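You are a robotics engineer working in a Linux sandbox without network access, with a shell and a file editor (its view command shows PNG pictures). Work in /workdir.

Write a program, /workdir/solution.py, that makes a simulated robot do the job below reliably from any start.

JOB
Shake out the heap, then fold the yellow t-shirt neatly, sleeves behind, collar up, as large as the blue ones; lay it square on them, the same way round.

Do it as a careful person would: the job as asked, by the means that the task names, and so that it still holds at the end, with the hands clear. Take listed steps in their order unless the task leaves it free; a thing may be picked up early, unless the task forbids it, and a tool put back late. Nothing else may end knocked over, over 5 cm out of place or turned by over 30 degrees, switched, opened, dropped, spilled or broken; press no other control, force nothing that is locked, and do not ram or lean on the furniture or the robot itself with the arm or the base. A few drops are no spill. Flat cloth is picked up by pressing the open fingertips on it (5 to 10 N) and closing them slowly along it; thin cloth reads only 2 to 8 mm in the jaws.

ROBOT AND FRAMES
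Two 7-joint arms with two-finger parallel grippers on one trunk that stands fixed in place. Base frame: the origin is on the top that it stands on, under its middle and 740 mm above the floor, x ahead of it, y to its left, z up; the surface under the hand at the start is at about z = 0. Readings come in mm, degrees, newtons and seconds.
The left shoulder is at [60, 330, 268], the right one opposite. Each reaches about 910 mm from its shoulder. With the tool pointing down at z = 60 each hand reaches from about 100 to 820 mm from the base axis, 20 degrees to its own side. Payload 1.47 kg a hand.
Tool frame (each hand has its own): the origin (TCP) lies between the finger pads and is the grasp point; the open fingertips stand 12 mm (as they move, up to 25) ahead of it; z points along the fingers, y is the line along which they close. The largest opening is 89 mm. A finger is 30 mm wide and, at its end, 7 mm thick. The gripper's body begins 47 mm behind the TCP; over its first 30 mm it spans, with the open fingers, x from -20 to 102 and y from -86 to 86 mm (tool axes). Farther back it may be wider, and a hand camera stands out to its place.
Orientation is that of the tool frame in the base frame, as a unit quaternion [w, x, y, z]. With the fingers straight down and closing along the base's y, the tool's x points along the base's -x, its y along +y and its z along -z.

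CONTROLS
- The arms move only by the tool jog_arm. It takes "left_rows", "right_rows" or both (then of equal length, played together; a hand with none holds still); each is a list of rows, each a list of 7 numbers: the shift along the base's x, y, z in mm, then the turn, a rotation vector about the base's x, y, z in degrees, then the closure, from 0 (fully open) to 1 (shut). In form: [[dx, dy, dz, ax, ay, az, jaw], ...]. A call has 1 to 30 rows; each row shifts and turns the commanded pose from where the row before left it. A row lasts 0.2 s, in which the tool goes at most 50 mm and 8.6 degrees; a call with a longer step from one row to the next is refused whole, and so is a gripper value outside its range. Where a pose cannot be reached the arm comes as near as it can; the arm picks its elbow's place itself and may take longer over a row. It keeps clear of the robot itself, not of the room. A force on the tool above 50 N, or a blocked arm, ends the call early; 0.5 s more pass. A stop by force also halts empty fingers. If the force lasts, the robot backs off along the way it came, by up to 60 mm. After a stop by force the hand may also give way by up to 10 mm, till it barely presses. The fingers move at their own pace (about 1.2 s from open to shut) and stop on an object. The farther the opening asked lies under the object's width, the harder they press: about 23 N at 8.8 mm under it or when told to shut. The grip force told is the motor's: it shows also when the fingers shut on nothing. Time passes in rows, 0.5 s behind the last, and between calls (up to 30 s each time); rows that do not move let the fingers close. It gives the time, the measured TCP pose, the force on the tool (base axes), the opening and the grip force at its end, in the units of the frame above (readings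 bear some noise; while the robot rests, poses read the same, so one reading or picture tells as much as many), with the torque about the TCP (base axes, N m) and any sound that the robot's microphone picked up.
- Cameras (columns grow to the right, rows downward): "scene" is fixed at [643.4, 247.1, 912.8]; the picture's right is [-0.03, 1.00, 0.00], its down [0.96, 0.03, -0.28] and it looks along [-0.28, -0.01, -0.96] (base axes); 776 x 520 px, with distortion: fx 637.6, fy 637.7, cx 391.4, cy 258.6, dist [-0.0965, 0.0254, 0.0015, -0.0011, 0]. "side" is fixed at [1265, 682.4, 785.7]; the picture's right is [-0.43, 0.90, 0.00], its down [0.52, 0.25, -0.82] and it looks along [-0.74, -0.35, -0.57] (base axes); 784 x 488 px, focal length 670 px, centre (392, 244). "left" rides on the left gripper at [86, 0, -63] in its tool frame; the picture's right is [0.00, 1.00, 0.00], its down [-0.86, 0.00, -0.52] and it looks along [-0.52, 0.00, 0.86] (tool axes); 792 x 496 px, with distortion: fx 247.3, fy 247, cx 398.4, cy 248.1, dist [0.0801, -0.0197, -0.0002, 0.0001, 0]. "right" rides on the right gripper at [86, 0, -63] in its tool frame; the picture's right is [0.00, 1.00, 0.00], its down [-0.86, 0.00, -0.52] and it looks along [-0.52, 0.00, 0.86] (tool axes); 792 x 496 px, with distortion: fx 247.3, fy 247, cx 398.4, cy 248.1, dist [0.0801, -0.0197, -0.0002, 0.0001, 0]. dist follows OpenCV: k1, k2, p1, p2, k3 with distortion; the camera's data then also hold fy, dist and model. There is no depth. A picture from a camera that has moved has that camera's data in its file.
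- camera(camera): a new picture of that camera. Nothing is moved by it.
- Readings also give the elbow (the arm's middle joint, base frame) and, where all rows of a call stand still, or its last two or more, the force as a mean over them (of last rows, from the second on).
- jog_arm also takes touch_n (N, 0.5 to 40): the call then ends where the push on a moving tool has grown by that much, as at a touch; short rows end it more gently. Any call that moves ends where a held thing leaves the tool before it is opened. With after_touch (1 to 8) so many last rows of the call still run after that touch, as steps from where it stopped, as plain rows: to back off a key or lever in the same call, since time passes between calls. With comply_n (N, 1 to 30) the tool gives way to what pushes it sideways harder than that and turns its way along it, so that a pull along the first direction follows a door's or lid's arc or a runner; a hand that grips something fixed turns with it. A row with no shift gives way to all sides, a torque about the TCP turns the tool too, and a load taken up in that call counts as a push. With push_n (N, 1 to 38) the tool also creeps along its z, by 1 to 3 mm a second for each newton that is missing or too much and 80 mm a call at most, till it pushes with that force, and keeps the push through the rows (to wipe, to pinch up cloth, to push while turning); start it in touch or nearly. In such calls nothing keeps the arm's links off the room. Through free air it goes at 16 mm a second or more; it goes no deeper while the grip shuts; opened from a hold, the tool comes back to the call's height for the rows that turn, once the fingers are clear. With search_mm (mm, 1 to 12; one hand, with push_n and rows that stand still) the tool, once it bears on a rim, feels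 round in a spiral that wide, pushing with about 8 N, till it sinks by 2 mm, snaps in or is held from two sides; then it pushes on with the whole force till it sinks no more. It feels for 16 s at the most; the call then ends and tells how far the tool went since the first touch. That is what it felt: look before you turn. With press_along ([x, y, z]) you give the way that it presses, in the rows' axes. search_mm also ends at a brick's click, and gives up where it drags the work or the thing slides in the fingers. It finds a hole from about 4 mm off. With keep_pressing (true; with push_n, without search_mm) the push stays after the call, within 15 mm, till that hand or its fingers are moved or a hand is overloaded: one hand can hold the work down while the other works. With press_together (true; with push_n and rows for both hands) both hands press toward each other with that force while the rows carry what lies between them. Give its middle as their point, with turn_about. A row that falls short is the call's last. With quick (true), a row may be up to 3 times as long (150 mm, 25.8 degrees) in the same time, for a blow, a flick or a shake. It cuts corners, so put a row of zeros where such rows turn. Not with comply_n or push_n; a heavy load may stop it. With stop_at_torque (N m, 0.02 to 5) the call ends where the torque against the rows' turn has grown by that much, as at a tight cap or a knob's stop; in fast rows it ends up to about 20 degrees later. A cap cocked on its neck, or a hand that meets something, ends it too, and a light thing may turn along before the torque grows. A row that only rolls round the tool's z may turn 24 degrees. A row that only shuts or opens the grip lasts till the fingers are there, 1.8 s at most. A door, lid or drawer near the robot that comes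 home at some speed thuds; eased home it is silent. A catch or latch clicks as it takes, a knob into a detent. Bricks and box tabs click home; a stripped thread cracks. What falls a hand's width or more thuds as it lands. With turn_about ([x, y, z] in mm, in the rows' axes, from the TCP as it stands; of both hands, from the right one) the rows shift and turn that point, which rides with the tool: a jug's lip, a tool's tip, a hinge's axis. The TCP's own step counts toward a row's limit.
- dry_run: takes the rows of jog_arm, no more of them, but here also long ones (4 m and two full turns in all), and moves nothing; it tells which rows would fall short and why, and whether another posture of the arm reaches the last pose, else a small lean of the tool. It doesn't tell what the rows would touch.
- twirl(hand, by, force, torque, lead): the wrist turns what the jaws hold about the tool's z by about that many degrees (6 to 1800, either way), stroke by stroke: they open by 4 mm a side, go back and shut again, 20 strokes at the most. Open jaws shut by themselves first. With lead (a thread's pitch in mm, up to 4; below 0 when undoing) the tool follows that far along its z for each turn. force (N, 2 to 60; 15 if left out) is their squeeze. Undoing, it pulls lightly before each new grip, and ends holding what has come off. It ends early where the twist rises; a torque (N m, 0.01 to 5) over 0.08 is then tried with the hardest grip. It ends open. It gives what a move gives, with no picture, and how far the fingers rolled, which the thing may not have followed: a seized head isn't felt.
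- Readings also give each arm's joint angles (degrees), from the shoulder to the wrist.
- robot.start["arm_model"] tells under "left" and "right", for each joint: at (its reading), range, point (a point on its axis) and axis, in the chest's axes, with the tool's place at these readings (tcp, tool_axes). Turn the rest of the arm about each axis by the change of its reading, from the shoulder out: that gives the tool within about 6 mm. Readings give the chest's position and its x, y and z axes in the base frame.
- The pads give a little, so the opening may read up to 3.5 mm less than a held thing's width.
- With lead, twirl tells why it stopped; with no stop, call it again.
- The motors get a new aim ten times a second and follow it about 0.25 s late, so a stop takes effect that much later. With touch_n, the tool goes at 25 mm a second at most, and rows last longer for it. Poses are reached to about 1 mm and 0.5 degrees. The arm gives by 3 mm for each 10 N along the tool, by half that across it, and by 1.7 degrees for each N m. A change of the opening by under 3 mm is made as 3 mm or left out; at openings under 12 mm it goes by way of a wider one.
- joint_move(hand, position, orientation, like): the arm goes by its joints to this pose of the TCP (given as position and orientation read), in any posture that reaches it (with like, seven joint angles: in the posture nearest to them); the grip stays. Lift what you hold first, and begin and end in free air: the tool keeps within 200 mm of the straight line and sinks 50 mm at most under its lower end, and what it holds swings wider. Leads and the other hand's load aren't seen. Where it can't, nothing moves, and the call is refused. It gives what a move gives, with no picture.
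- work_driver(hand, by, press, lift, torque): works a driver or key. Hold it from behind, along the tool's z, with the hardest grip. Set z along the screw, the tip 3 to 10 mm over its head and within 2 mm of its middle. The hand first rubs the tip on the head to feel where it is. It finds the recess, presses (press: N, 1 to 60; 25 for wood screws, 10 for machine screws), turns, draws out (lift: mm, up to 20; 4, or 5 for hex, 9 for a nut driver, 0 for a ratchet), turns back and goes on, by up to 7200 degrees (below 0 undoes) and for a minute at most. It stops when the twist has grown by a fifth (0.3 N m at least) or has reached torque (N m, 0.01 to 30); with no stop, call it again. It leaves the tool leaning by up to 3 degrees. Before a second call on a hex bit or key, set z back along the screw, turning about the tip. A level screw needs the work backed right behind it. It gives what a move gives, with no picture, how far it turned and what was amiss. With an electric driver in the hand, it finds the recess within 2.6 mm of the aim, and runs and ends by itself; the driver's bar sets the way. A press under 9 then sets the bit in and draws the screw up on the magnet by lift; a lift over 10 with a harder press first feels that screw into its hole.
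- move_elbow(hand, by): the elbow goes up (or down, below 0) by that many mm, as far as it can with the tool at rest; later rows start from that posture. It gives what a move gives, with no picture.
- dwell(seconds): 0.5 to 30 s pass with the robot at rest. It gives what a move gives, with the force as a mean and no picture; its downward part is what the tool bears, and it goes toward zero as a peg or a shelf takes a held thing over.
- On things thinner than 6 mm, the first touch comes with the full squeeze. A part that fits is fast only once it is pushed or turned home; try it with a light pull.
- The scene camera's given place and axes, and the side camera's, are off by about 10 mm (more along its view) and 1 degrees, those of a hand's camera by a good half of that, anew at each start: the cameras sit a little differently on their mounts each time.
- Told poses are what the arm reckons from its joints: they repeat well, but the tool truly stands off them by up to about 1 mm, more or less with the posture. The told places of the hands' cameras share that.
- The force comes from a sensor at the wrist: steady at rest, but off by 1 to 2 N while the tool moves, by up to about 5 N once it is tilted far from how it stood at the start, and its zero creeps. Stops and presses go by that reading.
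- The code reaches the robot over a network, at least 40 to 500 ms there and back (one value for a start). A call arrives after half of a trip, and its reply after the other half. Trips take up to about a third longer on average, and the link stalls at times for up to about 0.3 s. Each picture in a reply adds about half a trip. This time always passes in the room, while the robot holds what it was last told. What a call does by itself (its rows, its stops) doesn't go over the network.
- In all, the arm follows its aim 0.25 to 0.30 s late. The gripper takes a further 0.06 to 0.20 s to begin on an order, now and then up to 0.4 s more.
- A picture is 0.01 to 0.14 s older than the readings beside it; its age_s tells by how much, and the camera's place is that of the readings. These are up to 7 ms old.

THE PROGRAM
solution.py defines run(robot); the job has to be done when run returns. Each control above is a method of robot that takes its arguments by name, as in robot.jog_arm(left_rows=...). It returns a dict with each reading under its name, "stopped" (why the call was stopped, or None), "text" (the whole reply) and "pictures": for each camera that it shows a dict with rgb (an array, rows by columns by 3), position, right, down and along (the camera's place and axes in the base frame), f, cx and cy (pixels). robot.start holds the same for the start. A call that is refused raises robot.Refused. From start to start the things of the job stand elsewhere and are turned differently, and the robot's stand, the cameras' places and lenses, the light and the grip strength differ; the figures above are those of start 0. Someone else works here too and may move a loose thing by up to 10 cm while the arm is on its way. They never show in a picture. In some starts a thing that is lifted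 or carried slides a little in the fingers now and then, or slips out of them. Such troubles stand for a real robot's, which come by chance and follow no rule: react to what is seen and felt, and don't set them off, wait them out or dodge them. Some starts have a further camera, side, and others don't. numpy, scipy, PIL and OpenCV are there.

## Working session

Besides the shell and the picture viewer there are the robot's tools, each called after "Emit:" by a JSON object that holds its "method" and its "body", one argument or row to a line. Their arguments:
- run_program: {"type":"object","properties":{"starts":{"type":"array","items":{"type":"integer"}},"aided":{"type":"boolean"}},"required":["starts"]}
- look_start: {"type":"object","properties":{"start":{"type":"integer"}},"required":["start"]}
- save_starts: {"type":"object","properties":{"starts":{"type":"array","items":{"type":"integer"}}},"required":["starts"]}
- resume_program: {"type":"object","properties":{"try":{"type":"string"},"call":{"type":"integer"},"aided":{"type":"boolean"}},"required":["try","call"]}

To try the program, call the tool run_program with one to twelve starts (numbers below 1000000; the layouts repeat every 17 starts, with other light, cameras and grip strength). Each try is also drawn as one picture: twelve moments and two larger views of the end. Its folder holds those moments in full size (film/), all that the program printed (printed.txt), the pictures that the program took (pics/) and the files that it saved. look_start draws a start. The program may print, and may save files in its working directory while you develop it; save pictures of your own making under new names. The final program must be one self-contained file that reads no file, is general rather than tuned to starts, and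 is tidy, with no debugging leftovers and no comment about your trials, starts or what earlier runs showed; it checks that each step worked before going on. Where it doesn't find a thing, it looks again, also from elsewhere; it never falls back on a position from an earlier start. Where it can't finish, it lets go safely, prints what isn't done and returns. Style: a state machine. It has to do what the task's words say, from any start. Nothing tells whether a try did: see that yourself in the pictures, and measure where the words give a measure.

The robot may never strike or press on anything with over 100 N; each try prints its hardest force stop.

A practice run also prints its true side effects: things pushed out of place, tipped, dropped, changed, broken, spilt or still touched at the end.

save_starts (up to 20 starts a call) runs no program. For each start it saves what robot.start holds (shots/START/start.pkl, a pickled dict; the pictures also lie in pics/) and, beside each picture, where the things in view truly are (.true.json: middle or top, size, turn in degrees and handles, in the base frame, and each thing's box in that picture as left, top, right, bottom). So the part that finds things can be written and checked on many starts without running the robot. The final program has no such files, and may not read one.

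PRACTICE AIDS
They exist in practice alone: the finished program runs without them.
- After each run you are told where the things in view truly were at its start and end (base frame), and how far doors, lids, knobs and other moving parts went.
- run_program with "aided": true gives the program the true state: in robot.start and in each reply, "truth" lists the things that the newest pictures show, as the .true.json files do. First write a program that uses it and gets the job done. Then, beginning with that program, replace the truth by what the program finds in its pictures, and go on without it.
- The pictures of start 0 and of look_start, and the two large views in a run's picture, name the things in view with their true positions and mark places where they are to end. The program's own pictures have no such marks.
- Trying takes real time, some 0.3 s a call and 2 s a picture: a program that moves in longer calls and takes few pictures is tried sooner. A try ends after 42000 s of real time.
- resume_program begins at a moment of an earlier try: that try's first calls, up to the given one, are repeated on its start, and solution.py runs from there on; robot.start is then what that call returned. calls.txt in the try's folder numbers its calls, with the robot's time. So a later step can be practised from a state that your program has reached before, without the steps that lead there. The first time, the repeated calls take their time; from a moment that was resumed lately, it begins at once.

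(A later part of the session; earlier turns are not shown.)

```bash
cd /workdir; cat src/i_job.py src/g_eyes.py
```

```text
# ---------------------------------------------------------------- the job

MOST_HANDLINGS, MOST_STEPS = 40, 150
ON_PILE = 16.5          # how far an edge of the folded shirt may end from the pile's
NEAR_ENOUGH = 23.0      # and how far where the arms can do no better
WIDENING = 14.0         # the folded shirt grows so much wider on its way to the pile
ALL_LAYERS = 2.2        # the least that the jaws read on both layers of an edge


class State(Enum):
    FIND_PILE = "finding the pile of blue shirts"
    INSPECT = "seeing how the yellow shirt lies"
    SHAKE_OUT = "shaking the shirt out"
    FOLD_SIDE = "folding a side in"
    CHECK_SIDES = "checking the folded sides"
    FOLD_HALF = "folding the shirt in half"
    CHECK_PACKET = "checking the folded shirt"
    CARRY = "bringing the folded shirt onto the pile"
    DONE = "done"


# Where the job goes on after a trouble; a state that is not named here is tried again.
AFTER_TROUBLE = {State.SHAKE_OUT: State.INSPECT, State.FOLD_SIDE: State.CHECK_SIDES,
                 State.FOLD_HALF: State.CHECK_SIDES, State.CARRY: State.CHECK_PACKET}


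class Job:
    """The state machine. Each state's method gives the next state; each handling is followed by a look."""

    def __init__(self, robot):
        self.body = Body(robot)
        views = [View(picture) for camera, picture in robot.start["pictures"].items() if camera != "side"]
        self.room = find_room(views, np.array([self.body.spheres(hand) for hand in HANDS]))
        self.handler = Handler(self.body, self.room)
        self.eyes, self.shaker = Eyes(self.handler), Shaker(self.handler)
        self.handlings, self.just_missed = 0, False
        self.planned_for = self.folder = self.carrier = self.spots = None
        self.expected = self.outline = self.spread = None                   # where the shirt should be; what was seen
        self.frame = self.folds = self.side = self.tries = None             # folds and tries are kept for each side
        self.packet, self.moves = None, 0

    def run(self):
        state = State.FIND_PILE
        try:
            for _ in range(MOST_STEPS):
                print(state.value)
                if state is State.DONE:
                    return
                state = self.step(state)
            raise Unfinished("too many steps have failed")
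        except Unfinished as reason:
            self.let_go_safely()
            print(f"Not done: the yellow shirt does not lie folded on the pile. Stopped while {state.value}: {reason}.")

    def step(self, state):
        try:
            return getattr(self, state.name.lower())()
        except NoWay as trouble:
            if self.folds is not None and not self.moves:
                self.spots.shun(self.frame)
            return State.INSPECT if state is State.SHAKE_OUT else self.start_over(trouble)
        except (Trouble, self.body.robot.Refused, ValueError, IndexError) as trouble:
            self.report(trouble)
            self.let_go_safely()
            return AFTER_TROUBLE.get(state, state)

    # ---- what the states share

    def report(self, trouble):
        print(f"  {trouble}")

    def let_go_safely(self):
        for _ in range(3):
            with contextlib.suppress(Trouble, self.body.robot.Refused):
                return self.handler.let_go_anywhere()

    def start_over(self, reason):
        self.report(reason)
        if self.folds is not None and any(self.tries.values()):
            self.spread, self.shaker.hem = Spread(self.outline, 0), None
        self.folds = None
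        return State.SHAKE_OUT

    def plan_ahead(self):
        """Work out the spots for folding, anew if the pile has moved."""
        if self.planned_for is None or norm(self.planned_for.corners() - self.room.pile.corners()).max() > 25:
            self.planned_for = self.room.pile
            self.spots = Spots(self.handler, self.folder, self.carrier)

    def see(self, height):
        self.outline = self.eyes.shirt(self.expected, height)
        self.expected = self.outline.points

    def take(self, course, keys, least=ALL_LAYERS):
        """Go to the course's grips, correct so many of its keys by a look from there, and pinch the cloth."""
        if self.handlings >= MOST_HANDLINGS:
            raise Unfinished(f"the shirt has been handled {MOST_HANDLINGS} times")
        self.handler.approach(course)
        shifts = {hand: self.eyes.aim(hand, grip, self.outline) for hand, grip in course.grips.items()}
        course.correct(shifts, keys)
        self.handlings += 1
        self.handler.pinch(course)
        held = self.handler.holding() if self.just_missed else self.handler.holding(least)
        empty = [grip.middle for hand, grip in course.grips.items() if hand not in held]
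        self.just_missed, self.shaker.missed = bool(empty), self.shaker.missed + empty if empty else []
        if empty:
            raise Trouble("the jaws have not caught the cloth")

    def lay_down(self, course, speed, lifted=False):
        """What has been lifted stops swinging before it is set down."""
        stages = np.arange(2, course.count - 2)
        for part in (stages[:-4], stages[-4:]) if lifted else (stages,):
            self.handler.carry(course, part, speed, homeward=lifted and part[0] == 2)
        self.handler.let_go(course)

    # ---- the states

    def find_pile(self):
        self.expected = self.eyes.search(yellowness, 5000, "the yellow shirt")
        self.eyes.find_pile()
        self.folder, self.carrier = Folder(self.handler, self.room.pile.size), Carrier(self.handler, self.room.pile.size)
        return State.INSPECT

    def inspect(self):
        self.folds = None
        self.see(4)
        self.spread = spread = Spread(self.outline, 1 + 0.04 * len(self.shaker.used))
        if spread.open:
            spread.face = self.eyes.face(self.outline, spread.frame, self.shaker.hem[1] if self.shaker.hem else 0)
        if self.shaker.used and self.room.pile.outside(self.outline.rim).min() < 110:
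            self.eyes.follow_pile()
        self.plan_ahead()
        if not (self.shaker.used and spread.flat and spread.face > 0):
            return State.SHAKE_OUT
        self.spots.rehearse(spread.frame)
        self.frame, self.folds, self.tries, self.moves = spread.frame, {}, {1: 0, -1: 0}, 0
        return self.next_fold()

    def shake_out(self):
        choice, laying, course = self.shaker.plan(self.outline, self.spread, self.spots)
        self.take(course, 2 * self.spread.open, 1.0)
        self.shaker.taken(choice, self.spread.area)
        for stages, speeds in (((1.18, 2), (130, 300)), ((3, 4), 420)):
            self.handler.move(course, stages, speeds)
            self.handler.check_course(course, stages[-1])
        self.expected = laying.footprint()
        stages = {6: 300, 7: 300, 8: 300, 9: 300}.items()
        if not choice.straight or not self.spread.open:
            if len(course.hands) == 2:
                self.handler.stretch(course, 5)
            stages = [(5, 240), *[(5.45, 600), (5, 600)] * 2, *stages]
        self.handler.move(course, *zip(*stages))
        self.handler.let_go(course)
        self.shaker.laid(choice, laying, course.grips)
        return State.INSPECT

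    def next_fold(self):
        """Choose the next fold from the outline: a side that sticks out, else the one in half."""
        width = self.folder.width
        for side in [*self.folds, *(side for side in (1, -1) if side not in self.folds)]:
            outs = side_profile(self.outline, self.frame, side)[1]
            line = self.folds.get(side, width - self.folds.get(-side, width / 2))
            edge = min(np.percentile(outs, 45), line + 20)
            if side in self.folds and np.sort(outs[3:-3])[2] < line - 32:
                return self.start_over("a side is folded in too far")
            if (outs < edge + 16).all():
                self.folds[side] = edge
                continue
            if self.tries[side] >= 5:
                return self.start_over("a side does not stay folded")
            self.side, self.folds[side] = side, line
            return State.FOLD_SIDE
        right, left = self.folds[1], self.folds[-1]
        if not -14 < right + left - width < 24 or abs(right - left) > 46:
            return self.start_over("the sides are not folded evenly to the pile's width")
        return State.FOLD_HALF

    def fold_side(self):
        courses = self.folder.side(self.outline, self.frame, self.side, self.folds[self.side], len(self.folds) == 2)
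        course = courses[self.tries[self.side] % len(courses)]
        self.take(course, course.count)
        self.tries[self.side] += 1
        self.expected = self.frame.at(pattern(self.folds))
        self.lay_down(course, 200)
        return State.CHECK_SIDES

    def check_sides(self):
        self.see(6)
        moved = Frame(self.outline.centre - 0.52 * LENGTH * self.frame.up, self.frame.angle)
        points = pattern(self.folds)
        points = points[(points[:, 0] * self.side < 70) & (np.abs(points[:, 0]) < HEM[0] + 5)]
        self.frame = frame = fit_pattern(self.outline, points, [self.frame, moved])
        ends = frame.at([(out, up) for out in (-54, 0, 54) for up in (0, NAPE[1] + abs(out) / 5)])
        if np.abs(self.outline.inside(ends)).max() > 30:
            return State.INSPECT
        return self.next_fold()

    def fold_half(self):
        course, self.packet = self.folder.half(self.outline, self.frame)
        self.take(course, course.count)
        self.expected = ring(self.packet.origin, 190)
        self.lay_down(course, 240)
        return State.CHECK_PACKET

    def check_packet(self):
        views = self.eyes.follow_pile()
        near = norm(self.packet.origin - self.room.pile.origin) < 130
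        self.outline, views = self.eyes.packet(self.packet.origin, views if near else None)
        self.packet, self.expected = packet_box(self.outline, self.packet.angle), self.outline.points
        misfit, size = self.carrier.misfit(self.packet), self.room.pile.size - (0 if self.moves else WIDENING, 0)
        flaws = packet_flaws(self.outline, views[:2], self.packet, size, self.room.ground(self.packet.origin) + PACKET_HEIGHT)
        draped = self.moves and misfit > 30
        if max(flaws.values()) > (2.5 if draped else 1 + 0.01 * self.handlings):
            self.plan_ahead()
            return self.start_over(f"the folded shirt is not neat: {max(flaws, key=flaws.get)}")
        if misfit < ON_PILE + min(self.moves, 5):
            return State.DONE
        return State.CARRY if self.moves < 8 else self.start_over("the folded shirt does not come to lie on the pile")

    def carry(self):
        try:
            move = self.carrier.plan(self.outline, self.packet)
        except NoWay:
            if self.carrier.misfit(self.packet) < NEAR_ENOUGH:
                return State.DONE
            raise
        self.moves += 1
        self.take(move.course, 3)
        self.lay_down(move.course, 260 if move.lifted else 150, move.lifted)
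        self.packet = move.goal
        return State.CHECK_PACKET


def run(robot):
    Job(robot).run()


# ---------------------------------------------------------------- finding the things

PILE_HEIGHT, PACKET_HEIGHT = 41.0, 17.0
ROUNDING = np.array([13.0, 21.0])   # its rounded edges make the pile look so much smaller than it is
SKEW = 2.0                          # a blue shirt's sides run this much askew of its middle line
COLLAR_TIPS = 8.0                   # the tips of the collar stand out so far from the folded shirt's edge
OVERHANG = 45.0                     # the folded shirt stands out so far over the pile's edge before it sinks
SEAM_CONTRAST = 0.042               # between what a back shows at the neck and what a front does


def ring(centre, radius):
    """Points on a disc."""
    return at_height(centre, 0) + heading(137.5 * np.arange(60)) * radius * np.sqrt(np.linspace(0, 1, 60))[:, None]


class Eyes:
    """Finds the shirt and the pile, and looks again from elsewhere where they do not show in full."""

    def __init__(self, handler):
        self.handler, self.room = handler, handler.room
        self.first_sight = None     # the pile and its outline as they were found, and the vantage that they were seen from

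    def search(self, colour, least, name):
        """Look over the table, part by part, till a patch of this colour shows. Gives points on it."""
        room = self.room
        views, looks = [self.handler.view(camera) for camera in ("scene", *HANDS)], 0
        for _ in range(10):
            chart = Chart(room.table.origin, 840, views, room, 20, 0, step=4)
            outline = chart.outline(colour, least)
            if outline:
                return outline.points
            cells, unseen = chart.cells[::12, ::12], chart.source[::12, ::12] < 0
            on_table = room.on_table(cells) > 20
            near = norm(cells[on_table][:, None] - cells[on_table]) < 280
            part = near[(near @ ((unseen[on_table] + 0.1) * 0.1 ** looks)).argmax()]
            looks = looks + part
            views = self.handler.survey(cells[on_table][part])[:2] + views[:7]
        raise Unfinished(f"{name} cannot be found")

    def yellow(self, centre, half, views, height, overhang=0.0):
        """The outline of the yellow cloth in the views, or None. Cloth that overlaps the pile lies higher."""
        outline = Chart(centre, half, views, self.room, height).outline(yellowness, 6000)
        if outline and (self.room.pile.outside(outline.points) < -15).sum() > 12:
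            outline = Chart(centre, half, views, self.room, height, overhang).outline(yellowness, 6000)
        return outline

    def hidden_rim(self, outline):
        beyond = outline.rim - 12 * outline.inward
        return beyond[outline.grid.hidden(beyond) & (self.handler.free(beyond, 500, 500) > 0)]

    def shirt(self, points, height):
        """The shirt's outline. It is looked for at the points first."""
        earlier = []
        for attempt in range(5):
            views = self.handler.survey(points)
            outline = self.yellow(points.mean(0), 540, views[:2] + earlier + views[2:], height)
            if outline is None:
                points = self.search(yellowness, 5000, "the yellow shirt")
                continue
            hidden, astray = self.hidden_rim(outline), norm(outline.centre - at_height(points.mean(0), 0)) > 140
            if attempt >= 2 or not (astray or len(hidden) > 4):
                return outline
            points = np.r_[outline.points[::len(outline.points) // 60], hidden[::len(hidden) // 25 + 1]]
            earlier = views[:2] + earlier
        raise Trouble("the yellow shirt does not show from near")

    def packet(self, centre, views=None):
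        """The folded shirt's outline in one view from straight above, and the views taken with that one.
        Views that are given are tried first."""
        sights = []
        for _ in range(4):
            views = views or self.overhead(centre)[1]
            outline = self.yellow(centre, 400, views[:1], PACKET_HEIGHT, OVERHANG)
            if outline:
                doubt = len(self.hidden_rim(outline)) / len(outline.rim) * 10 + norm(outline.centre - centre) / 120
                sights.append((doubt, outline, views))
                if doubt < 0.8 + 0.7 * len(sights):
                    break
            centre, views = (outline or self.shirt(ring(centre, 190), PACKET_HEIGHT)).centre, None
        if not sights:
            raise Trouble("the folded shirt does not show from above")
        return min(sights, key=by_cost)[1:]

    def overhead(self, centre, vantage=None):
        """A vantage as straight above a folded shirt as can be, unless one is given, and the views from there."""
        points = ring(centre, 175) + 30 * UP
        vantage = vantage or self.handler.vantage(points, plumb=True)
        return vantage, self.handler.survey(points, vantage)

    def pile_chart(self, views, centre):
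        return Chart(centre, 330, views, self.room, PILE_HEIGHT - 4)

    def find_pile(self):
        """Measure the pile. The dark seam of its neckline tells which way round it lies."""
        centre, sights = self.search(blueness, 12000, "the pile of blue shirts").mean(0), []
        for _ in range(6):
            vantage, views = self.overhead(centre)
            chart = self.pile_chart(views, centre)
            outline = chart.outline(blueness, 12000)
            if outline is None:
                centre = self.search(blueness, 12000, "the pile of blue shirts").mean(0)
                continue
            box = outline.box(views[0].position, PILE_HEIGHT)
            facings = [Box(box.origin, box.angle + SKEW, box.size, box.height).facing(box.angle + turn) for turn in (0, 90, 180, 270)]
            facings = [Box(pile.origin, pile.angle, pile.size + ROUNDING, pile.height) for pile in facings]
            contrasts = np.array([find_neckline(views, pile, pile.size[1] / 2, PILE_HEIGHT) for pile in facings])
            doubt = (max(0.025 - np.diff(np.sort(contrasts))[-1], 0) * 160
                     + (chart.at(chart.source, outline.rim - 12 * outline.inward) != 0).mean() * 10
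                     + max(0.92 - outline.area / box.size.prod(), 0) * 20 + norm(outline.centre - centre) / 60)
            sights.append((doubt, facings[contrasts.argmax()], outline, vantage))
            centre = outline.centre
            if doubt < 0.2 + 0.3 * len(sights):
                break
        if not sights:
            raise Trouble("the pile does not show from near")
        self.first_sight = min(sights, key=by_cost)[1:]
        self.room.pile = self.first_sight[0]

    def follow_pile(self):
        """Look at the pile again from where it was first seen; it has moved as its bare edges have. Gives the views."""
        (first, outline, vantage), pile = self.first_sight, self.room.pile
        views = self.overhead(pile.origin, vantage)[1]
        chart = self.pile_chart(views[:1], pile.origin)
        blue = ndi.binary_opening(chart.merged(blueness) > 0) & chart.near_table
        covered = (chart.merged(yellowness) > 0) | (chart.source < 0)
        both = ndi.binary_fill_holes(ndi.binary_closing(blue | covered, iterations=3))
        bare = chart.cells[blue & ~ndi.binary_erosion(both) & ~ndi.binary_dilation(covered, iterations=3)][::4]
        if len(bare) > 10:
            whole = chart.outline(blueness, 0.8 * outline.area)
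            moved = [Frame(first.at(first.local(outline.centre) - pile.local(whole.centre)), first.angle)] if whole else []
            fit = fit_pattern(outline, pile.local(bare), [first, *moved])
            self.room.pile = Box(pile.at(fit.local(first.origin)), pile.angle + first.angle - fit.angle, pile.size, pile.height)
        return views

    def aim(self, hand, grip, outline):
        """How far the cloth lies off its outline round a grip, as the hand sees it from just above.
        Where the outline does not fit, as on a high heap, the cloth must at least end near the fingers."""
        chart = Chart(grip.middle, 85, [self.handler.view(hand)], self.room, outline.grid.height, outline.grid.overhang, 1.5)
        yellow = np.sign(chart.merged(yellowness, 0))
        near = (chart.source >= 0) & (np.abs(outline.inside(chart.cells)) < 32)
        cells, signs = chart.cells[near][::2], yellow[near][::2]
        weights = np.exp(-(norm((cells - grip.middle)[:, :2]) / 60) ** 2)
        line = np.arange(-18, 19, 1.5)
        shifts = np.stack(np.meshgrid(line, line, [0.0]), -1).reshape(-1, 3)
        wrong = np.clip(0.5 - signs * outline.inside(cells - shifts[:, None]) / 4, 0, 1) @ weights / (weights.sum() + 1)
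        best = (wrong + norm(shifts) / 1500).argmin()
        if wrong[best] < 0.16:
            return shifts[best]
        across = chart.at(yellow, grip.held + np.outer(np.arange(0, 90, 6), grip.outward))
        if across[0] < 0 or across.min() > 0:
            raise Trouble("the shirt does not lie as it was seen")
        return 0 * UP

    def face(self, outline, frame, expected):
        """Look at the open shirt's neck: 1 where its back is up, -1 where the front neckline shows.
        The face that is expected has the benefit of the doubt."""
        nape = 300 + min(outline.extent(frame.at((out, 300)), frame.up) for out in (-20, 0, 20))
        neck, least = ring(frame.at((0, nape - 30)), 90), SEAM_CONTRAST + 0.01 * expected
        for _ in range(3):
            contrast = find_neckline(self.handler.survey(neck)[:2], frame, nape + LENGTH - NAPE[1], 5)
            if contrast and abs(contrast - least) > 0.006:
                break
        return -1 if contrast > least else 1


# ---------------------------------------------------------------- judging how the shirt lies

class Spread:
    """How well the shirt is spread out, by its outline. Its face is 1 with the back up, -1 with the front up
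    and 0 where that cannot be told."""

    def __init__(self, outline, slack):
        self.area, self.frame, self.open, self.flat, self.face = outline.area, None, False, False, 0
        if outline.area < 120000:
            return
        points = pattern()
        guesses = [Frame(outline.centre - 0.52 * LENGTH * heading(angle), angle) for angle in range(0, 360, 30)]
        self.frame = frame = fit_pattern(outline, points, guesses)
        depths, (out, up) = outline.inside(frame.at(points)), np.abs(points).T
        trunk = (out < 120) | ((up > 55) & (up < 245))
        self.open = np.percentile(np.abs(depths[trunk]), 85) < 25
        seen = frame.local(outline.rim)
        self.flaws = [np.abs(depths[trunk]).max() / 17,
                      max(-seen[:, 1].min(), seen[:, 1].max() - LENGTH) / 18,
                      (SLEEVE_TIP[0] - min(seen[:, 0].max(), -seen[:, 0].min())) / 55,
                      -depths[up < 60].min() / 45,
                      (172000 - outline.area) / 11000]
        self.flat = max(self.flaws) < slack


def packet_box(outline, angle):
    """The rectangle of the folded shirt whose collar is at about this angle, with the collar's tips."""
    box = outline.box().facing(angle)
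    return Box(box.at((0, COLLAR_TIPS / 2)), box.angle, box.size + (0, COLLAR_TIPS))


def creased_area(view, outline, packet, height):
    """How much of the folded shirt below its collar is taken up by narrow dark lines."""
    line = np.arange(-160, 160.0)
    cells = packet.at(np.stack(np.meshgrid(line, line), -1)) + height * UP
    dark = cv2.morphologyEx(view.shade(cells, 1.6), cv2.MORPH_BLACKHAT, cv2.getStructuringElement(cv2.MORPH_ELLIPSE, (15, 15)))
    return ((dark > 0.12) & (outline.inside(cells) > 10) & (line[:, None] < packet.size[1] / 2 - 100)).sum()


def packet_flaws(outline, views, packet, size, height):
    """What keeps the folded shirt from being neat and of this size; each is over 1 where it will not do.
    The corners at its shoulders are rounder than those at its crease."""
    missing = -outline.inside(packet.corners()) * ~outline.grid.hidden(packet.corners(-15))
    contrast = find_neckline(views, packet, packet.size[1] / 2 - COLLAR_TIPS, height + 4)
    return {"size": np.abs(packet.size - size).max() / 22,
            "sticking out": packet.outside(outline.rim).max() / 14,
            "corners": (missing / [23, 23, 48, 48]).max(),
            "creases": creased_area(views[0], outline, packet, height) / 750,
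            "collar": 0.72 * SEAM_CONTRAST / max(contrast, 1e-3)}
```

```bash
cd /workdir; sed -n 248,296p src/f_plans.py; cat dev/z.py; grep -n "" runs/032_start105/calls.txt | sed -n 330,420p | cut -c1-110
```

```text
        for step in (-130, 0) if gate else ():
            turned = line_angle(gate.way if gate.hand == "left" else -gate.way, 0 * UP) - line
            keys.append(key(Frame(gate.middle + step * gate.way, packet.angle + turned), turned, local[1], top + 30, (90, 90, 40, 35)))
        keys += [key(goal, turn, local[1], top + 30, (40, 40, 20, 20))] if gate else []
        keys += [key(goal, turn, hang + DRAG, top, (12, 12, 8, 4)), key(goal, turn, hang + DRAG, 0.88 * hang + far, (8, 8, 0, 0)),
                 key(goal, turn, 0.55 * hang + DRAG, 0.45 * hang + max(far, near), (8, 8, 0, 0)), key(goal, turn, 10 + DRAG, near + 34)]
        ahead = heading(bearing(grip.outward) + turn)
        return keys + closing_keys(key(goal, turn, -4, near + 18).position, yaw + turn, ahead, base, 35, 0.8 * grip.opening)

    def draw(self, outline, packet):
        """The move that best draws the shirt toward the pile; or None."""
        rated = []
        for cost, grips, start, goal in self.draws(outline, packet):
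            end = goal.facing(goal.angle + packet.angle - start.angle)
            if self.misfit(end) < self.misfit(packet) - 5 and self.has_room(start.toward(goal, np.linspace(0.1, 1, 10))):
                rated.append((cost + (self.misfit(end) / 8) ** 2, grips, start, goal, end))
        for _, grips, start, goal, end in sorted(rated, key=by_cost)[:6]:
            for _, taken in self.handler.hands_for(grips):
                course = self.handler.plan(taken, functools.partial(self.draw_keys, taken, start, goal))
                if course and course.strain < 6:
                    return Move(course, end, False)
        return None

    def draws(self, outline, packet):
        """Ways to draw the shirt by two points of an edge or, a short way, by one:
        their cost, the grips, and the shirt with that edge up before and after."""
        pile = self.room.pile
        for quarter in (0, 90, 180, 270):
            start, goal = (box.facing(box.angle + quarter) for box in (packet, Box(pile.origin, pile.angle, self.size)))
            grips = self.edge_grips(outline, start)
            goal = Box(goal.at((0, np.clip((goal.size - start.size)[1] / 2, 0, 10))), goal.angle, start.size)
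            if len(grips) > 1 and self.can_steer(start, goal, grips[0], grips[-1]):
                yield 0, [grips[0], grips[-1]], start, goal
            for grip in grips:
                target = goal.at(start.local(grip.held))
                for _ in range(3):
                    target = target + 0.8 * (goal.origin - trailed(start, grip.held, target).origin)
                way = at_height(target - grip.held, 0)
                if norm(way) < 280 and min(unit(way) @ start.up, unit(way) @ unit(grip.held - start.origin)) > 0.6:
                    cost = 3 + norm(way) / 20 + (start.local(grip.held)[0] / 40) ** 2 + 3 * (quarter == 0)
                    yield cost, [grip], start, trailed(start, grip.held, target)

    @staticmethod
    def can_steer(start, goal, *grips):
        """Whether both grips pull, and neither would have to push, on the arc from start to goal."""
        stage = start.toward(goal, np.float64(0.01))
        (aside, ahead), ends = start.local(stage.origin), start.local(np.array([grip.held for grip in grips]))
        moment = GYRATION ** 2 * np.radians(stage.angle - start.angle) + ends[0, 1] * aside
        return np.ptp(ends[:, 0]) > 105 and ends[0, 0] * ahead < moment < ends[1, 0] * ahead and abs(aside) < 0.7 * ahead
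import sys,cv2,glob,numpy as np
sys.path.insert(0,'/workdir/dev')
from pm import mont
items=[]
for a in sys.argv[3:]:
    g,*crop=a.split(':')
    for f in sorted(glob.glob('/workdir/runs/'+g)):
        im=cv2.imread(f)
        if crop: x0,y0,x1,y1=map(int,crop[0].split(',')); im=im[y0:y1,x0:x1]
        items.append((np.clip(im*min(115/np.median(im),2.5),0,255).astype('u1'),f.split('/runs/')[1][:3]+' '+f.split('/')[-1][:-4]))
mont(items,int(sys.argv[1]),int(sys.argv[2]))
330:330 733.0 s joint_move
331:331 733.3 s camera
332:332 733.6 s camera
333:333 734.0 s camera
334:334 752.9 s joint_move
335:335 755.4 s joint_move
336:336 757.2 s joint_move
337:337 759.9 s joint_move
338:338 760.2 s dry_run
339:339 760.5 s camera
340:340 761.1 s camera
341:341 763.2 s jog_arm
342:342 765.5 s jog_arm
343:343 765.8 s camera
344:344 772.3 s jog_arm
345:345 775.0 s jog_arm
346:346 775.2 s camera
347:347 777.6 s jog_arm
348:348 780.8 s joint_move
349:349 783.2 s joint_move
350:350 786.0 s joint_move
351:351 789.0 s joint_move
352:352 789.2 s camera
353:353 789.6 s camera
354:354 790.0 s camera
355:355 795.5 s joint_move
356:356 795.7 s dry_run
357:357 796.0 s camera
358:358 798.0 s jog_arm
359:359 800.1 s jog_arm
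360:360 800.3 s camera
361:361 802.0 s jog_arm
362:362 802.2 s camera
363:363 804.4 s jog_arm
364:364 809.0 s joint_move
365:365 809.3 s camera
366:366 809.7 s camera
367:367 810.0 s camera
368:368 816.1 s joint_move
369:369 817.8 s joint_move
370:370 819.6 s joint_move
371:371 822.2 s joint_move
372:372 822.5 s dry_run
373:373 822.7 s camera
374:374 823.4 s camera
375:375 825.7 s jog_arm
376:376 827.8 s jog_arm
377:377 828.0 s camera
378:378 830.0 s jog_arm
379:379 830.2 s camera
380:380 832.7 s jog_arm
381:381 836.9 s joint_move
382:382 838.7 s joint_move
383:383 841.0 s joint_move
384:384 842.5 s joint_move
385:385 842.7 s camera
386:386 843.1 s camera
387:387 843.5 s camera
```

```bash
cd /workdir; cat src/e_moves.py
```

```text
# ---------------------------------------------------------------- moving the hands

PINCH_FORCE, TAUT = 5.0, 3.0
GIVE = 12.0                 # the hands come this much nearer again once the cloth is taut
HANDLING = 12.0             # the cost of having to take the shirt once more
DEPTH = 11.0                # how far inside an edge the middle of the jaws is set
HOVER = 105.0
STEEPEST = 54.0             # the most that the tool may lean in a pinch


class Reach:
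    """A coarse table of how hard it is for a hand to be at a place, with its best lean."""
    LEVELS = np.array([5, 140, 280, 420, 560, 700])
    LINE = np.arange(-960, 961, 40.0)

    def __init__(self, planner, hand):
        arm = planner.arms[hand]
        self.base = arm.base
        cells = np.stack(np.meshgrid(self.LINE, self.LINE, self.LEVELS, indexing="ij"), -1)
        near = (norm(cells[..., :2]) < 960) & (planner.room.on_table(cells + arm.base) > -330)
        away = cells[near]
        costs = np.full(len(away), 40.0)
        for extra, swivel in ((0, 0), (25, 0), (-25, 0), (0, 0.6), (0, -0.6), (0, 1.1), (0, -1.1)):
            hard = (costs > 2) & (norm(away) < (850 if swivel else 1200))
            low, around = away[hard, 2] < 100, bearing(away[hard])
            lean = np.minimum(easy_lean(away[hard]) + extra, np.where(low, STEEPEST, 90))
            q, miss = arm.postures(away[hard] + arm.base, tool_down(around, lean, around), swivel)
            strain = planner.strain(hand, q, miss, planner.columns[other(hand)])
            costs[hard] = np.minimum(costs[hard], strain + (lean / np.where(low, 25, 70)) ** 2 + 2 * swivel ** 2)
        self.costs = np.full(near.shape, 40.0)
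        self.costs[near] = np.minimum(costs + (np.maximum(240 - norm(away[:, :2]), 0) / 55) ** 2, 40)

    def cost(self, points):
        x, y, z = np.moveaxis(points - self.base, -1, 0)
        index = [(x - self.LINE[0]) / 40, (y - self.LINE[0]) / 40, np.interp(z, self.LEVELS, range(len(self.LEVELS)))]
        return ndi.map_coordinates(self.costs, np.reshape(index, (3, -1)), order=1, mode="nearest").reshape(x.shape)

    def path_cost(self, paths):
        """The worst cost along paths (..., stages, 3); the arm cannot sweep through the pole."""
        away = paths - self.base
        beside, beyond = away @ np.cross(UP, -self.base) > 0, away @ unit(-self.base) > norm(self.base) - 40
        swept = (beside[..., 1:] != beside[..., :-1]) & (beyond[..., 1:] | beyond[..., :-1])
        return self.cost(paths).max(-1) + 40 * swept.any(-1)

    def bones(self, points):
        """Roughly where the arm is, from the upper arm to the gripper, with its hand at these points."""
        away, shoulder = points - self.base, self.base + 268 * UP
        lean = np.radians(easy_lean(away))[..., None]
        back = np.cos(lean) * UP - np.sin(lean) * unit(away * [1, 1, 0])
        wrist = points + 272 * back
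        span = wrist - shoulder
        rise = np.sqrt(np.maximum(345 ** 2 - norm(span) ** 2 / 4, 0))[..., None]
        elbow = shoulder + 0.46 * span + rise * unit(UP - unit(span) * unit(span)[..., 2:])
        return np.stack([(shoulder + elbow) / 2, elbow, (2 * elbow + wrist) / 3, (elbow + 2 * wrist) / 3, wrist,
                         points + 170 * back, points + 70 * back], -2)


class Grip:
    """A grasp of an edge with all its layers: one finger stands on the cloth and stays there,
    the other is set down beside the cloth and sweeps the edge against the first."""

    def __init__(self, edge, outward, depth=DEPTH, play=15.0):
        self.outward, self.opening, self.play = unit(at_height(outward, 0)), 2 * depth + 12, play
        self.middle = edge - depth * self.outward
        self.held = self.middle - 0.4 * self.opening * self.outward

    def yaws(self, base):
        """The tool's yaws that close the jaws across the edge, the easier first. A tool that has to lean
        far must close across its lean instead, so that both fingers touch."""
        radial = bearing(self.held - base)
        turn = wrap(2 * (bearing(self.outward) + 90 - radial)) / 2
        allowed = np.interp(easy_lean(self.middle - base), [3, 15, 35], [90, 45, 12])
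        if allowed < 90:
            return [radial + np.clip(turn, -allowed, allowed)]
        return [radial + turn, radial + turn - np.copysign(180, turn)]

    def keys(self, yaw, base):
        pitch = min(22 + easy_lean(self.middle - base), STEEPEST)
        lean = -6 * (self.outward @ heading(yaw + 90)) * heading(yaw + 90)
        return [Key(self.middle + UP * HOVER, yaw, (12, pitch + 10, self.play + 10), lean),
                Key(self.middle, yaw, (0, pitch, self.play), lean)]


def lean_apart(keys):
    """Where two hands come close, point their fingers toward each other so that the wrists have room."""
    for rank, pair in enumerate(zip(*keys.values()) if len(keys) == 2 else ()):
        for key, partner in (pair, pair[::-1]):
            toward = (partner.position - key.position) * [1, 1, 0]
            lean = np.clip((230 - norm(toward)) / 5, 0, 18) * unit(toward)
            key.lean = key.lean + ((lean @ heading(key.yaw)) * heading(key.yaw) if rank == 1 else lean)
    return keys


Lookout = collections.namedtuple("Lookout", "cost hand posture eye seen")


class Handler:
    """Moves the hands about, looks with them, pinches cloth and lets it go."""

    def __init__(self, body, room):
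        self.body, self.room = body, room
        self.planner, self.edges = Planner(body.arms, room), TableEdges(room)
        self.rng = self.planner.rng
        self.reach = {hand: Reach(self.planner, hand) for hand in HANDS}
        self.bases = {hand: arm.base for hand, arm in body.arms.items()}
        self.tried = []         # the grips that the hands have set out for since the last pinch

    def free(self, points, over_edge=0.0, over_pile=0.0):
        """How far the points lie from the walls and the robot's feet, and from the table's edges and the pile,
        which they may overlap by so much."""
        gaps = [norm(points[..., :2] - post[:2]) - post[2] - 12 for post in self.planner.posts[:3]]
        return np.minimum.reduce(gaps + [self.room.from_walls(points), self.room.on_table(points) + over_edge,
                                         self.room.pile.outside(points) + over_pile])

    def footing(self, points, over_edge=0.0):
        """How far the points lie from where the fingers find nothing level and firm to press on."""
        return np.minimum(self.free(points, over_edge, 500), np.abs(self.room.pile.outside(points) - 3) - 17)

    def pair_cost(self, left, right):
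        """How hard it is for the two hands to go along these paths (..., stages, 3) without the arms meeting."""
        cost = np.array(self.reach["left"].path_cost(left) + self.reach["right"].path_cost(right))
        near = cost < 40
        left, right = self.reach["left"].bones(left[near]), self.reach["right"].bones(right[near])
        cost[near] += (np.maximum(175 - sphere_gaps(left, 0, right, 0).min((1, 2)), 0) / 20) ** 2
        return cost

    # ---- going about with empty hands

    def steps(self, goals):
        """Joint moves that bring the hands to these postures in turn; where they block each other, one steps aside."""
        body, planner = self.body, self.planner

        def orders():
            yield list(goals.items())
            yield list(goals.items())[::-1]
            for hand in HANDS * 3:
                busy = np.linspace(body.posture(other(hand)), goals[other(hand)], 9)
                refuge = self.aside(hand, busy, False)
                if refuge is not None:
                    yield [(hand, refuge), (other(hand), goals[other(hand)]), (hand, goals[hand])]
            for hand, last in zip(HANDS * 4, np.repeat(HANDS * 2, 2)):
                yield [*((arm, planner.tucked(arm)) for arm in (hand, other(hand))),
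                       *((arm, goals[arm]) for arm in (other(last), last))]

        for order in orders():
            stands = {hand: body.posture(hand) for hand in HANDS}
            steps = []
            for hand, goal in order:
                if np.abs(goal - stands[hand]).max() < 0.02:
                    continue
                others = body.arms[other(hand)].spheres(stands[other(hand)][None])[0]
                clear = planner.clearance(hand, goal[None], others)[0] > 4
                route = planner.route(hand, stands[hand], goal, others, HOVER) if clear else None
                if route is None:
                    break
                steps += [(hand, posture) for posture in route]
                stands[hand] = goal
            else:
                return steps
        raise Trouble("there is no free way for the arms")

    def travel(self, goals):
        """Bring empty hands to these postures, planning anew where an arm comes out otherwise than asked."""
        goals = {**{hand: self.body.posture(hand) for hand in HANDS}, **goals}
        for _ in range(4):
            for hand, posture in self.steps(goals):
                self.body.swing(hand, posture)
                arrived = posture is goals[hand] or np.array_equal(posture, goals[hand])
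                if arrived:
                    goals[hand] = self.body.posture(hand)
                if np.abs(self.body.posture(hand) - posture).max() > 0.2:
                    break
            else:
                return
        raise Trouble("the arms do not take the postures asked")

    def resting(self, hand, count):
        """Postures in which an empty hand may wait, its present one first, and their misses."""
        arm, rng = self.body.arms[hand], self.rng
        around = rng.uniform(-150, 150, count)
        places = arm.base + heading(around) * rng.uniform(220, 500, (count, 1)) + UP * rng.uniform(180, 310, (count, 1))
        q, miss = arm.postures(places, tool_down(around + rng.uniform(-60, 60, count)), rng.normal(0, 0.3, count))
        miss += 99 * ~arm.plain(q)
        q[0], miss[0] = self.body.posture(hand), 0
        return q, miss

    def aside(self, hand, postures, carrying=True):
        """A posture for an idle hand, clear of the other arm in these postures and of what hangs from it; or None."""
        arm, now = self.body.arms[hand], self.body.posture(hand)
        q, miss = self.resting(hand, 250)
        busy = self.body.arms[other(hand)].spheres(postures)[:, 4:]
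        cloth = np.array([at_height(p, z) for p in busy[:, -1] for z in np.arange(0, p[2], 130)])
        centres = arm.spheres(q)[:, 4:]
        gap = sphere_gaps(centres, RADII[4:], busy.reshape(-1, 3), np.tile(RADII[4:], len(busy))).min(1)
        brush = sphere_gaps(centres, RADII[4:], cloth, 0).min(1) if carrying else np.inf
        strain = self.planner.strain(hand, q, miss)
        cost = strain + (np.maximum(70 - gap, 0) / 20) ** 2 + (np.maximum(150 - brush, 0) / 50) ** 2 + self.effort(now, q)
        cost[0] -= 1
        best = cost.argmin()
        return q[best] if gap[best] > 20 and strain[best] < 10 else None

    @staticmethod
    def effort(start, goals):
        """How far the postures are from the start; swinging the whole arm round counts most, above all past the pole."""
        past_pole = (goals[..., 0] + 0.7 * goals[..., 2] > 1.85) != (start[0] + 0.7 * start[2] > 1.85)
        return 0.5 * np.abs(goals - start).max(-1) + 0.8 * (goals[..., 0] - start[0]) ** 2 + 4 * past_pole

    def lookout(self, hand, points, weights, others, watcher=None, plumb=False):
        """A posture in which the hand's camera sees the most of the points, from as steeply above as can be.
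        It is not to hide them from a watcher."""
        arm, count = self.body.arms[hand], 260
        middle = np.average(points, 0, weights + 1e-6)
        size = np.clip(norm(points - middle).max(), 170, 330)
        aside = self.rng.normal(size=(count, 3)) * [130, 130, 0] + (arm.base - middle) * self.rng.uniform(0, 0.7, (count, 1)) ** 2
        eyes = middle + aside * self.rng.uniform(1 - plumb, 1, (count, 1)) ** 3
        eyes[:, 2] = size * self.rng.uniform(1.15, 1.9, count).clip(260 / size, 600 / size) + 60 * plumb
        level = tool_down(bearing(eyes - arm.base) + self.rng.uniform(-130, 130, count))
        aim = unit(middle + self.rng.normal(size=(count, 3)) * [40, 40, 0] - eyes)
        pivot = np.cross(level @ unit([-0.33, 0, 0.94]), aim)
        frames = spin(unit(pivot) * np.arcsin(norm(pivot))[:, None]) @ level
        places = eyes - frames @ CAMERA_PLACE
        q, miss = arm.postures(places, frames, self.rng.normal(0, 0.3, count))
        miss += 99 * ~arm.plain(q)
        if watcher:
            # The second arm may as well stay where it is, or step aside, if it cannot see more.
            q[:40], miss[:40] = self.resting(hand, 40)
            places[:40], frames[:40] = arm.pose(q[:40])
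            eyes = places + frames @ CAMERA_PLACE
        centres = arm.spheres(q)
        local = (points - eyes[:, None]) @ frames @ CAMERA_AXES.T
        seen = (np.abs(local[..., 0]) < 1.35 * local[..., 2]) & (np.abs(local[..., 1]) < 0.9 * local[..., 2])
        seen &= unhidden(eyes, points, own_blinds(centres, places, frames))
        seen &= unhidden(eyes, points, np.r_[POLE_SPHERES, with_radii(others, RADII + 12)])
        steep = np.abs(unit(eyes[:, None] - points)[..., 2])
        strain = self.planner.strain(hand, q, miss, others)
        cost = (strain + 100 * (strain > 5) + 0.5 * self.effort(self.body.posture(hand), q) + 30 * (places[:, 2] < 175)
                + 12 * (1 - seen * steep ** 1.5) @ weights + plumb * (norm((eyes - middle)[:, :2]) / 12 + 40 * (~seen).mean(1)))
        if watcher:
            cost += 40 * (~unhidden(np.tile(watcher.eye, (count, 1)), points, with_radii(centres, RADII + 20))).mean(1)
        best = cost.argmin()
        return Lookout(cost[best], hand, q[best], eyes[best], seen[best])

    def vantage(self, points, plumb=False):
        """The better lookout of the two hands."""
        weights = np.full(len(points), 1 / len(points))
        return min(self.lookout(hand, points, weights, self.planner.columns[other(hand)], plumb=plumb) for hand in HANDS)

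    def view(self, camera):
        """A new picture, with the spheres that may hide things in it."""
        view = self.body.look(camera)
        view.blinds = np.concatenate([POLE_SPHERES] + [
            own_blinds(self.body.spheres(hand), *self.body.pose(hand)) if hand == camera
            else with_radii(self.body.spheres(hand), RADII + 14) for hand in HANDS])
        if camera in HANDS:
            self.edges.add(view)
        return view

    def survey(self, points, vantage=None):
        """Views of the points from both hands and from the scene camera, the best first.
        Where one hand's vantage is given, the other hand only keeps out of its way."""
        points = points[self.rng.permutation(len(points))[:90]]
        for _ in range(5):
            first = vantage or self.vantage(points)
            weights = np.zeros(len(points)) if vantage else (6 - 5 * first.seen) / (6 - 5 * first.seen).sum()
            others = self.body.arms[first.hand].spheres(first.posture[None])[0]
            second = self.lookout(other(first.hand), points, weights, others, first)
            if second.cost < 100:
                self.travel({second.hand: second.posture, first.hand: first.posture})
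                return [self.view(camera) for camera in (first.hand, second.hand, "scene")]
        raise Trouble("the hands find no place to look from")

    # ---- pinching and carrying

    def hands_for(self, grips):
        """Ways to give one grip or two to the hands: the easier first, with its cost."""
        places = np.array([[grip.middle] for grip in grips])
        if len(grips) == 1:
            ways = [(self.reach[hand].path_cost(places[0]), {hand: grips[0]}) for hand in HANDS]
        else:
            ways = zip(self.pair_cost(places, places[::-1]), (dict(zip(HANDS, grips)), dict(zip(HANDS, grips[::-1]))))
        return sorted((way for way in ways if way[0] < 38 and self.failures(way[1]) < 3), key=by_cost)

    def failures(self, grips):
        return sum(all(hand in grips and norm(grips[hand].middle - grip.middle) < 30 for hand, grip in tried.items())
                   for tried in self.tried)

    def plan(self, grips, design, licence=0):
        """The best course that begins with these grips, or None. The design gives the keys after the pinch
        from a hand's name and its yaw there. The jaws may swing by a licence more than the keys allow."""
        drafts = []
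        for yaws in itertools.product(*(grip.yaws(self.bases[hand]) for hand, grip in grips.items())):
            keys = {hand: grips[hand].keys(yaw, self.bases[hand]) + design(hand, yaw) for hand, yaw in zip(grips, yaws)}
            drafts.append(Course(self.planner, lean_apart(keys), licence).draft())
        drafts.sort(key=lambda course: course.cost)
        for done, course in enumerate(drafts[:3], 1):
            if course.polish().strain < 3 * done:
                break
        for course in sorted(drafts, key=lambda course: course.cost):
            if course.strain < 10 and course.prove():
                course.grips = grips
                self.planner.known[len(course.play)].append(course.settled)
                return course
        return None

    def approach(self, course):
        """Bring the hands to the course's first key, and an idle one out of the way."""
        self.tried.append(course.grips)
        goals = {hand: postures[0] for hand, postures in course.postures.items()}
        if len(goals) == 1:
            hand, = goals
            goals = {other(hand): self.aside(other(hand), course.postures[hand]), **goals}
            if goals[other(hand)] is None:
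                raise Trouble("there is no place for the idle arm")
        self.travel(goals)
        self.check_course(course, 0)
        if Rows(self.body, course.hands).along(course, range(1, course.count), 1e5).shortfall() > 12:
            raise Trouble("the robot foresees that its arms would fall short")

    def check_course(self, course, key):
        if not course.go_on(key, {hand: self.body.posture(hand) for hand in course.hands}):
            raise Trouble("the arms cannot go on from the postures they took")

    def pinch(self, course):
        """Come down to the course's second key, press lightly and shut the jaws."""
        grips, self.tried = course.grips, []
        down, openings = course.poses(1), {hand: grip.opening for hand, grip in grips.items()}
        near = {hand: (place + (sag(frame, openings[hand]) - sag(frame, 8.0)) * UP, frame)
                for hand, (place, frame) in down.items()}
        above = {hand: (place + 25 * UP, frame) for hand, (place, frame) in near.items()}
        Rows(self.body, grips).to(above, 150, openings, 3).to(near, 125).play()
        inward = {hand: frame[:, 1] * (frame[:, 1] @ (grips[hand].held - grips[hand].middle)) * [1, 1, 0]
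                  for hand, (_, frame) in down.items()}
        Rows(self.body, grips).rest(3).by(inward, opening=0.0).play(push_n=PINCH_FORCE, press_along=[0, 0, -1])

    def holding(self, least=1.0):
        """The hands that have at least so much cloth between shut jaws."""
        return [hand for hand in HANDS if self.body.opening[hand] < 1 and self.body.width(hand) > least]

    def move(self, course, stages, speeds):
        """Go through stages of the course with the cloth."""
        held = self.holding()
        Rows(self.body, course.hands).along(course, stages, speeds).play()
        if self.holding() != held:
            raise Slip("the cloth is no longer in the jaws")

    def carry(self, course, stages, speeds, homeward=False):
        """Move folded cloth. If it slips from one hand, the other lays it down all the same:
        at the course's end or, if homeward, where it was taken. Arms that get stuck take it back too."""
        try:
            self.move(course, stages, speeds)
        except Trouble as trouble:
            if self.holding():
                homeward = homeward or not isinstance(trouble, Slip)
                now = min(np.arange(1, max(stages) + 0.1, 0.25), key=lambda stage: sum(
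                    norm(place - self.body.pose(hand)[0]) for hand, (place, _) in course.poses(stage).items()))
                rest = [now, *(range(int(now), 1, -1) if homeward else range(int(now) + 1, course.count - 2))]
                Rows(self.body, course.hands).along(course, rest, 300).play()
                self.let_go(course, *((0.8, 0) if homeward else ()))
            raise

    def stretch(self, course, key):
        """Move the hands apart to a key's span, or till the cloth is taut, and narrow the rest of the course by as much."""
        wanted, rows = course.poses(key), Rows(self.body, HANDS)
        line = wanted["left"][0] - wanted["right"][0]
        ends = {hand: wanted[hand][0] + unit(line) * side * GIVE / 2 for hand, side in zip(HANDS, (1, -1))}
        rows.by({hand: ends[hand] - self.body.pose(hand)[0] for hand in HANDS}, 50).play(touch_n=TAUT)
        short = norm(line) + GIVE - norm(self.body.pose("left")[0] - self.body.pose("right")[0])
        course.widen(-short)
        self.check_course(course, key)

    def let_go(self, course, *stages):
        """Open a little, stroke the pinched cloth flat on the way to the last key but one, and leave by the last."""
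        stroke, leave = (course.poses(stage) for stage in stages or (course.count - 2, course.count - 1))
        gap = max(self.body.width(hand) for hand in course.hands) + 20
        rise = {hand: (sag(frame, gap + 6) - sag(frame, 0) + 0.5) * UP for hand, (_, frame) in stroke.items()}
        (Rows(self.body, course.hands).by(rise, opening=gap, least=2)
         .to({hand: (place + rise[hand], frame) for hand, (place, frame) in stroke.items()}, 120)
         .to(leave, 250, WIDEST).play())

    def let_go_anywhere(self):
        """After a trouble: lower what hangs from the hands, well inside the table's edges, open them and rise clear."""
        body, held = self.body, self.holding()
        if held and min(body.pose(hand)[0][2] for hand in held) > HOVER + 20:
            for share in (0.3, 0.5, 1, 0):
                places = np.array([body.pose(hand)[0] for hand in held])
                shifts = np.concatenate([np.linspace(0, self.room_for(held, 240 * way), 5) for way in heading(np.arange(0, 360, 30))])
                inside = np.minimum(self.free(places.mean(0) + shifts, 0, 80), 190)
                Rows(body, held).by(shifts[(inside - norm(shifts) / 8).argmax()] + UP).play()
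                Rows(body, held).by(self.room_for(held, share * (HOVER - places[:, 2].min()) * UP) + UP).play()
        busy = [hand for hand in HANDS if body.opening[hand] < WIDEST - 5 or body.pose(hand)[0][2] < HOVER - 15]
        if busy:
            Rows(body, busy).by(2 * UP, opening={hand: max(body.opening[hand], 40) for hand in busy}, least=3).play()
            up = {hand: self.room_for([hand], max(HOVER + 20 - body.pose(hand)[0][2], 0) * UP) + UP for hand in busy}
            Rows(body, busy).by(up, 150).by(2 * UP, opening=WIDEST, least=2).play()

    def room_for(self, hands, shift):
        """As much of a shift of these hands as their arms have room for."""
        arms, q, misses = self.body.arms, {hand: self.body.posture(hand)[None] for hand in HANDS}, {}
        poses, strains = {hand: arms[hand].pose(q[hand]) for hand in hands}, []
        for eighths in range(9):
            for hand, (place, frame) in poses.items():
                q[hand], misses[hand] = arms[hand].follow(q[hand], place + eighths / 8 * shift, frame, 3)
            strains.append(max(self.planner.strain(hand, q[hand], misses[hand], arms[other(hand)].spheres(q[other(hand)])[0])[0]
                               for hand in hands))
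            if strains[-1] > max(strains[0] + 2, 12):
                return (eighths - 1) / 8 * shift
        return shift
```

```bash
cd /workdir; ls runs/032_start105/pics | grep png | awk -F_ '$1+0>=320' | tr '\n' ' '; echo; ls runs/032_start118/pics | grep png | tail -60 | tr '\n' ' '; echo; dev/f.sh 032_start118 220 | grep -v NECK | tail -22; tail -12 runs/032_start105/printed.txt | cut -c1-300
```

```text
320_left.png 321_scene.png 326_left.png 327_right.png 330_left.png 332_side.png 336_right.png 337_left.png 338_scene.png 344_left.png 345_right.png 348_left.png 350_side.png 360_left.png 361_right.png 362_scene.png 364_right.png 365_left.png 366_scene.png 372_left.png 373_right.png 376_left.png 380_side.png 386_left.png 387_right.png 388_scene.png 391_left.png 394_left.png 396_side.png 399_left.png 400_right.png 401_scene.png 407_left.png 408_right.png 411_left.png 413_side.png 419_left.png 420_right.png 421_scene.png 
172_scene.png 176_left.png 177_right.png 184_side.png 186_side.png 192_right.png 193_left.png 194_scene.png 198_right.png 199_left.png 200_scene.png 206_left.png 207_right.png 210_left.png 212_side.png 219_right.png 220_left.png 221_scene.png 228_left.png 231_left.png 233_side.png 239_right.png 240_left.png 241_scene.png 247_right.png 250_right.png 252_side.png 261_right.png 262_left.png 263_scene.png 270_left.png 271_right.png 274_left.png 276_side.png 286_left.png 287_right.png 288_scene.png 290_right.png 291_left.png 292_scene.png 302_left.png 303_right.png 306_left.png 311_side.png 324_left.png 325_right.png 326_scene.png 329_left.png 332_left.png 334_side.png 337_left.png 338_right.png 339_scene.png 347_left.png 348_right.png 351_left.png 354_side.png 362_left.png 363_right.png 364_scene.png 
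  TAKE 10 keys s0.5 l[184, -243, 7]>[299, -219, 14]
  PINCH l w2.6 z4 0s
  FOLDS {1: 95, -1: 101} FOLD_SIDE [355, -229] 103.5 T 0.61 top 39.0 cross 32
    profile 1 91 92 94 94 95 95 97 96 96 97 96 95 94 94 95 97 97 95
    profile -1 104 108 112 113 114 114 114 116 120 128 135 197 215 206 192 184 176 144
  TAKE 10 keys s9.4 r[94, 58, 9]>[245, 94, 26]
  PINCH r w3.5 z7 0s
  FOLDS {1: 95, -1: 113} FOLD_HALF [354, -229] 103.2 T 0.53 top 39.0 cross 31
    profile 1 92 94 93 95 96 96 95 97 96 96 95 96 94 94 95 97 96 95
    profile -1 102 109 113 114 114 115 115 116 118 118 117 118 114 111 109 109 104 101
  TAKE 10 keys s0.4 l[315, 224, 12]>[411, -221, 29] r[178, 197, 10]>[286, -253, 26]
  PINCH l w2.9 z9 r w2.6 z7 0s
  PACKET at [741.4 -34. ] turn -135.0 size [222.1 243. ] want [216.4 245.1] mf 798 {'size': 0.26, 'out': 0.19, 'corners': 0.4, 'creases': 0.23, 'collar': 0.56} own [ 325.7 -148.6] 284.2 pile [-293.6  260.5] 59.2 clock 58
  TAKE 15 keys s1.8 l[432, -212, 15]>[-319, 364, 65] r[265, -252, 14]>[-194, 286, 65]
  PINCH l w6.1 z12 r w5.1 z14 0s
  PACKET at [ 5.2 -7.1] turn -6.7 size [255.9 257.5] want [216.4 245.1] mf 39 {'size': 1.79, 'out': 1.39, 'corners': 1.48, 'creases': 0.54, 'collar': 0.43} own [-292.8  251.7] 52.5 pile [-293.6  260.5] 59.2 clock 6781
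  TAKE 7 keys s0.3 l[-335, 379, 52]>[-326, 376, 61]
  PINCH l w5.8 z48 0s
  PACKET at [ 4.9 -4.7] turn -7.3 size [257.8 256.7] want [216.4 245.1] mf 41 {'size': 1.88, 'out': 1.31, 'corners': 1.51, 'creases': 0.21, 'collar': 0.39} own [-291.7  254. ] 51.9 pile [-293.6  260.5] 59.2 clock 7048
  TAKE 12 keys s0.2 l[-319, 396, 52]>[-335, 382, 61] r[-178, 300, 54]>[-202, 316, 65]
  PINCH l w6.7 z49 r w5.8 z50 0s
Not done: the yellow shirt does not lie folded on the pile. Stopped while checking the folded shirt: the folded shirt is not neat: size.
362 camera side  | think 0.0 real 8/7286 t 830.0(+0.0) 
363 jog_arm 7  | think 0.0 real 57/7343 t 832.7(+2.7)  l[-296, 386, 190] w88.9 f1 r[-407, 236, 189] w88.5 f0
checking the folded shirt
364 joint_move left  | think 0.4 real 10/7353 t 836.9(+4.2)  l[-87, 219, 297] w88.9 f1 r[-408, 235, 189] w88.5 f0 dq 6
365 joint_move left  | think 0.0 real 4/7358 t 838.7(+1.8)  l[-291, 181, 298] w88.9 f1 r[-408, 235, 189] w88.5 f0 dq 2
366 joint_move right  | think 0.0 real 5/7363 t 841.0(+2.3)  l[-291, 181, 298] w88.9 f1 r[-441, 34, 177] w88.5 f0 dq 0
367 joint_move right  | think 0.0 real 3/7366 t 842.5(+1.5)  l[-291, 181, 298] w88.9 f1 r[-322, -16, 225] w88.5 f1 dq 2
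368 camera left  | think 0.0 real 2/7368 t 842.5(+0.0) 
369 camera right  | think 0.1 real 2/7371 t 842.5(+0.0) 
370 camera scene  | think 0.1 real 2/7373 t 842.5(+0.0) 
  NECK top 126 contrast 0.028
Not done: the yellow shirt does not lie folded on the pile. Stopped while checking the folded shirt: the folded shirt is not neat: size.
```

```bash
cd /workdir; export OPENBLAS_NUM_THREADS=1; python dev/z.py 3 600 032_start105/pics/{360_left,364_right,372_left,373_right,376_left,380_side,386_left,387_right,399_left}.png; cp /tmp/m.jpg /tmp/m1.jpg; python dev/z.py 3 600 032_start118/pics/{286_left,290_right,302_left,303_right,306_left,311_side,324_left,325_right,337_left}.png; cp /tmp/m.jpg /tmp/m2.jpg
```

```text
(no output)
```

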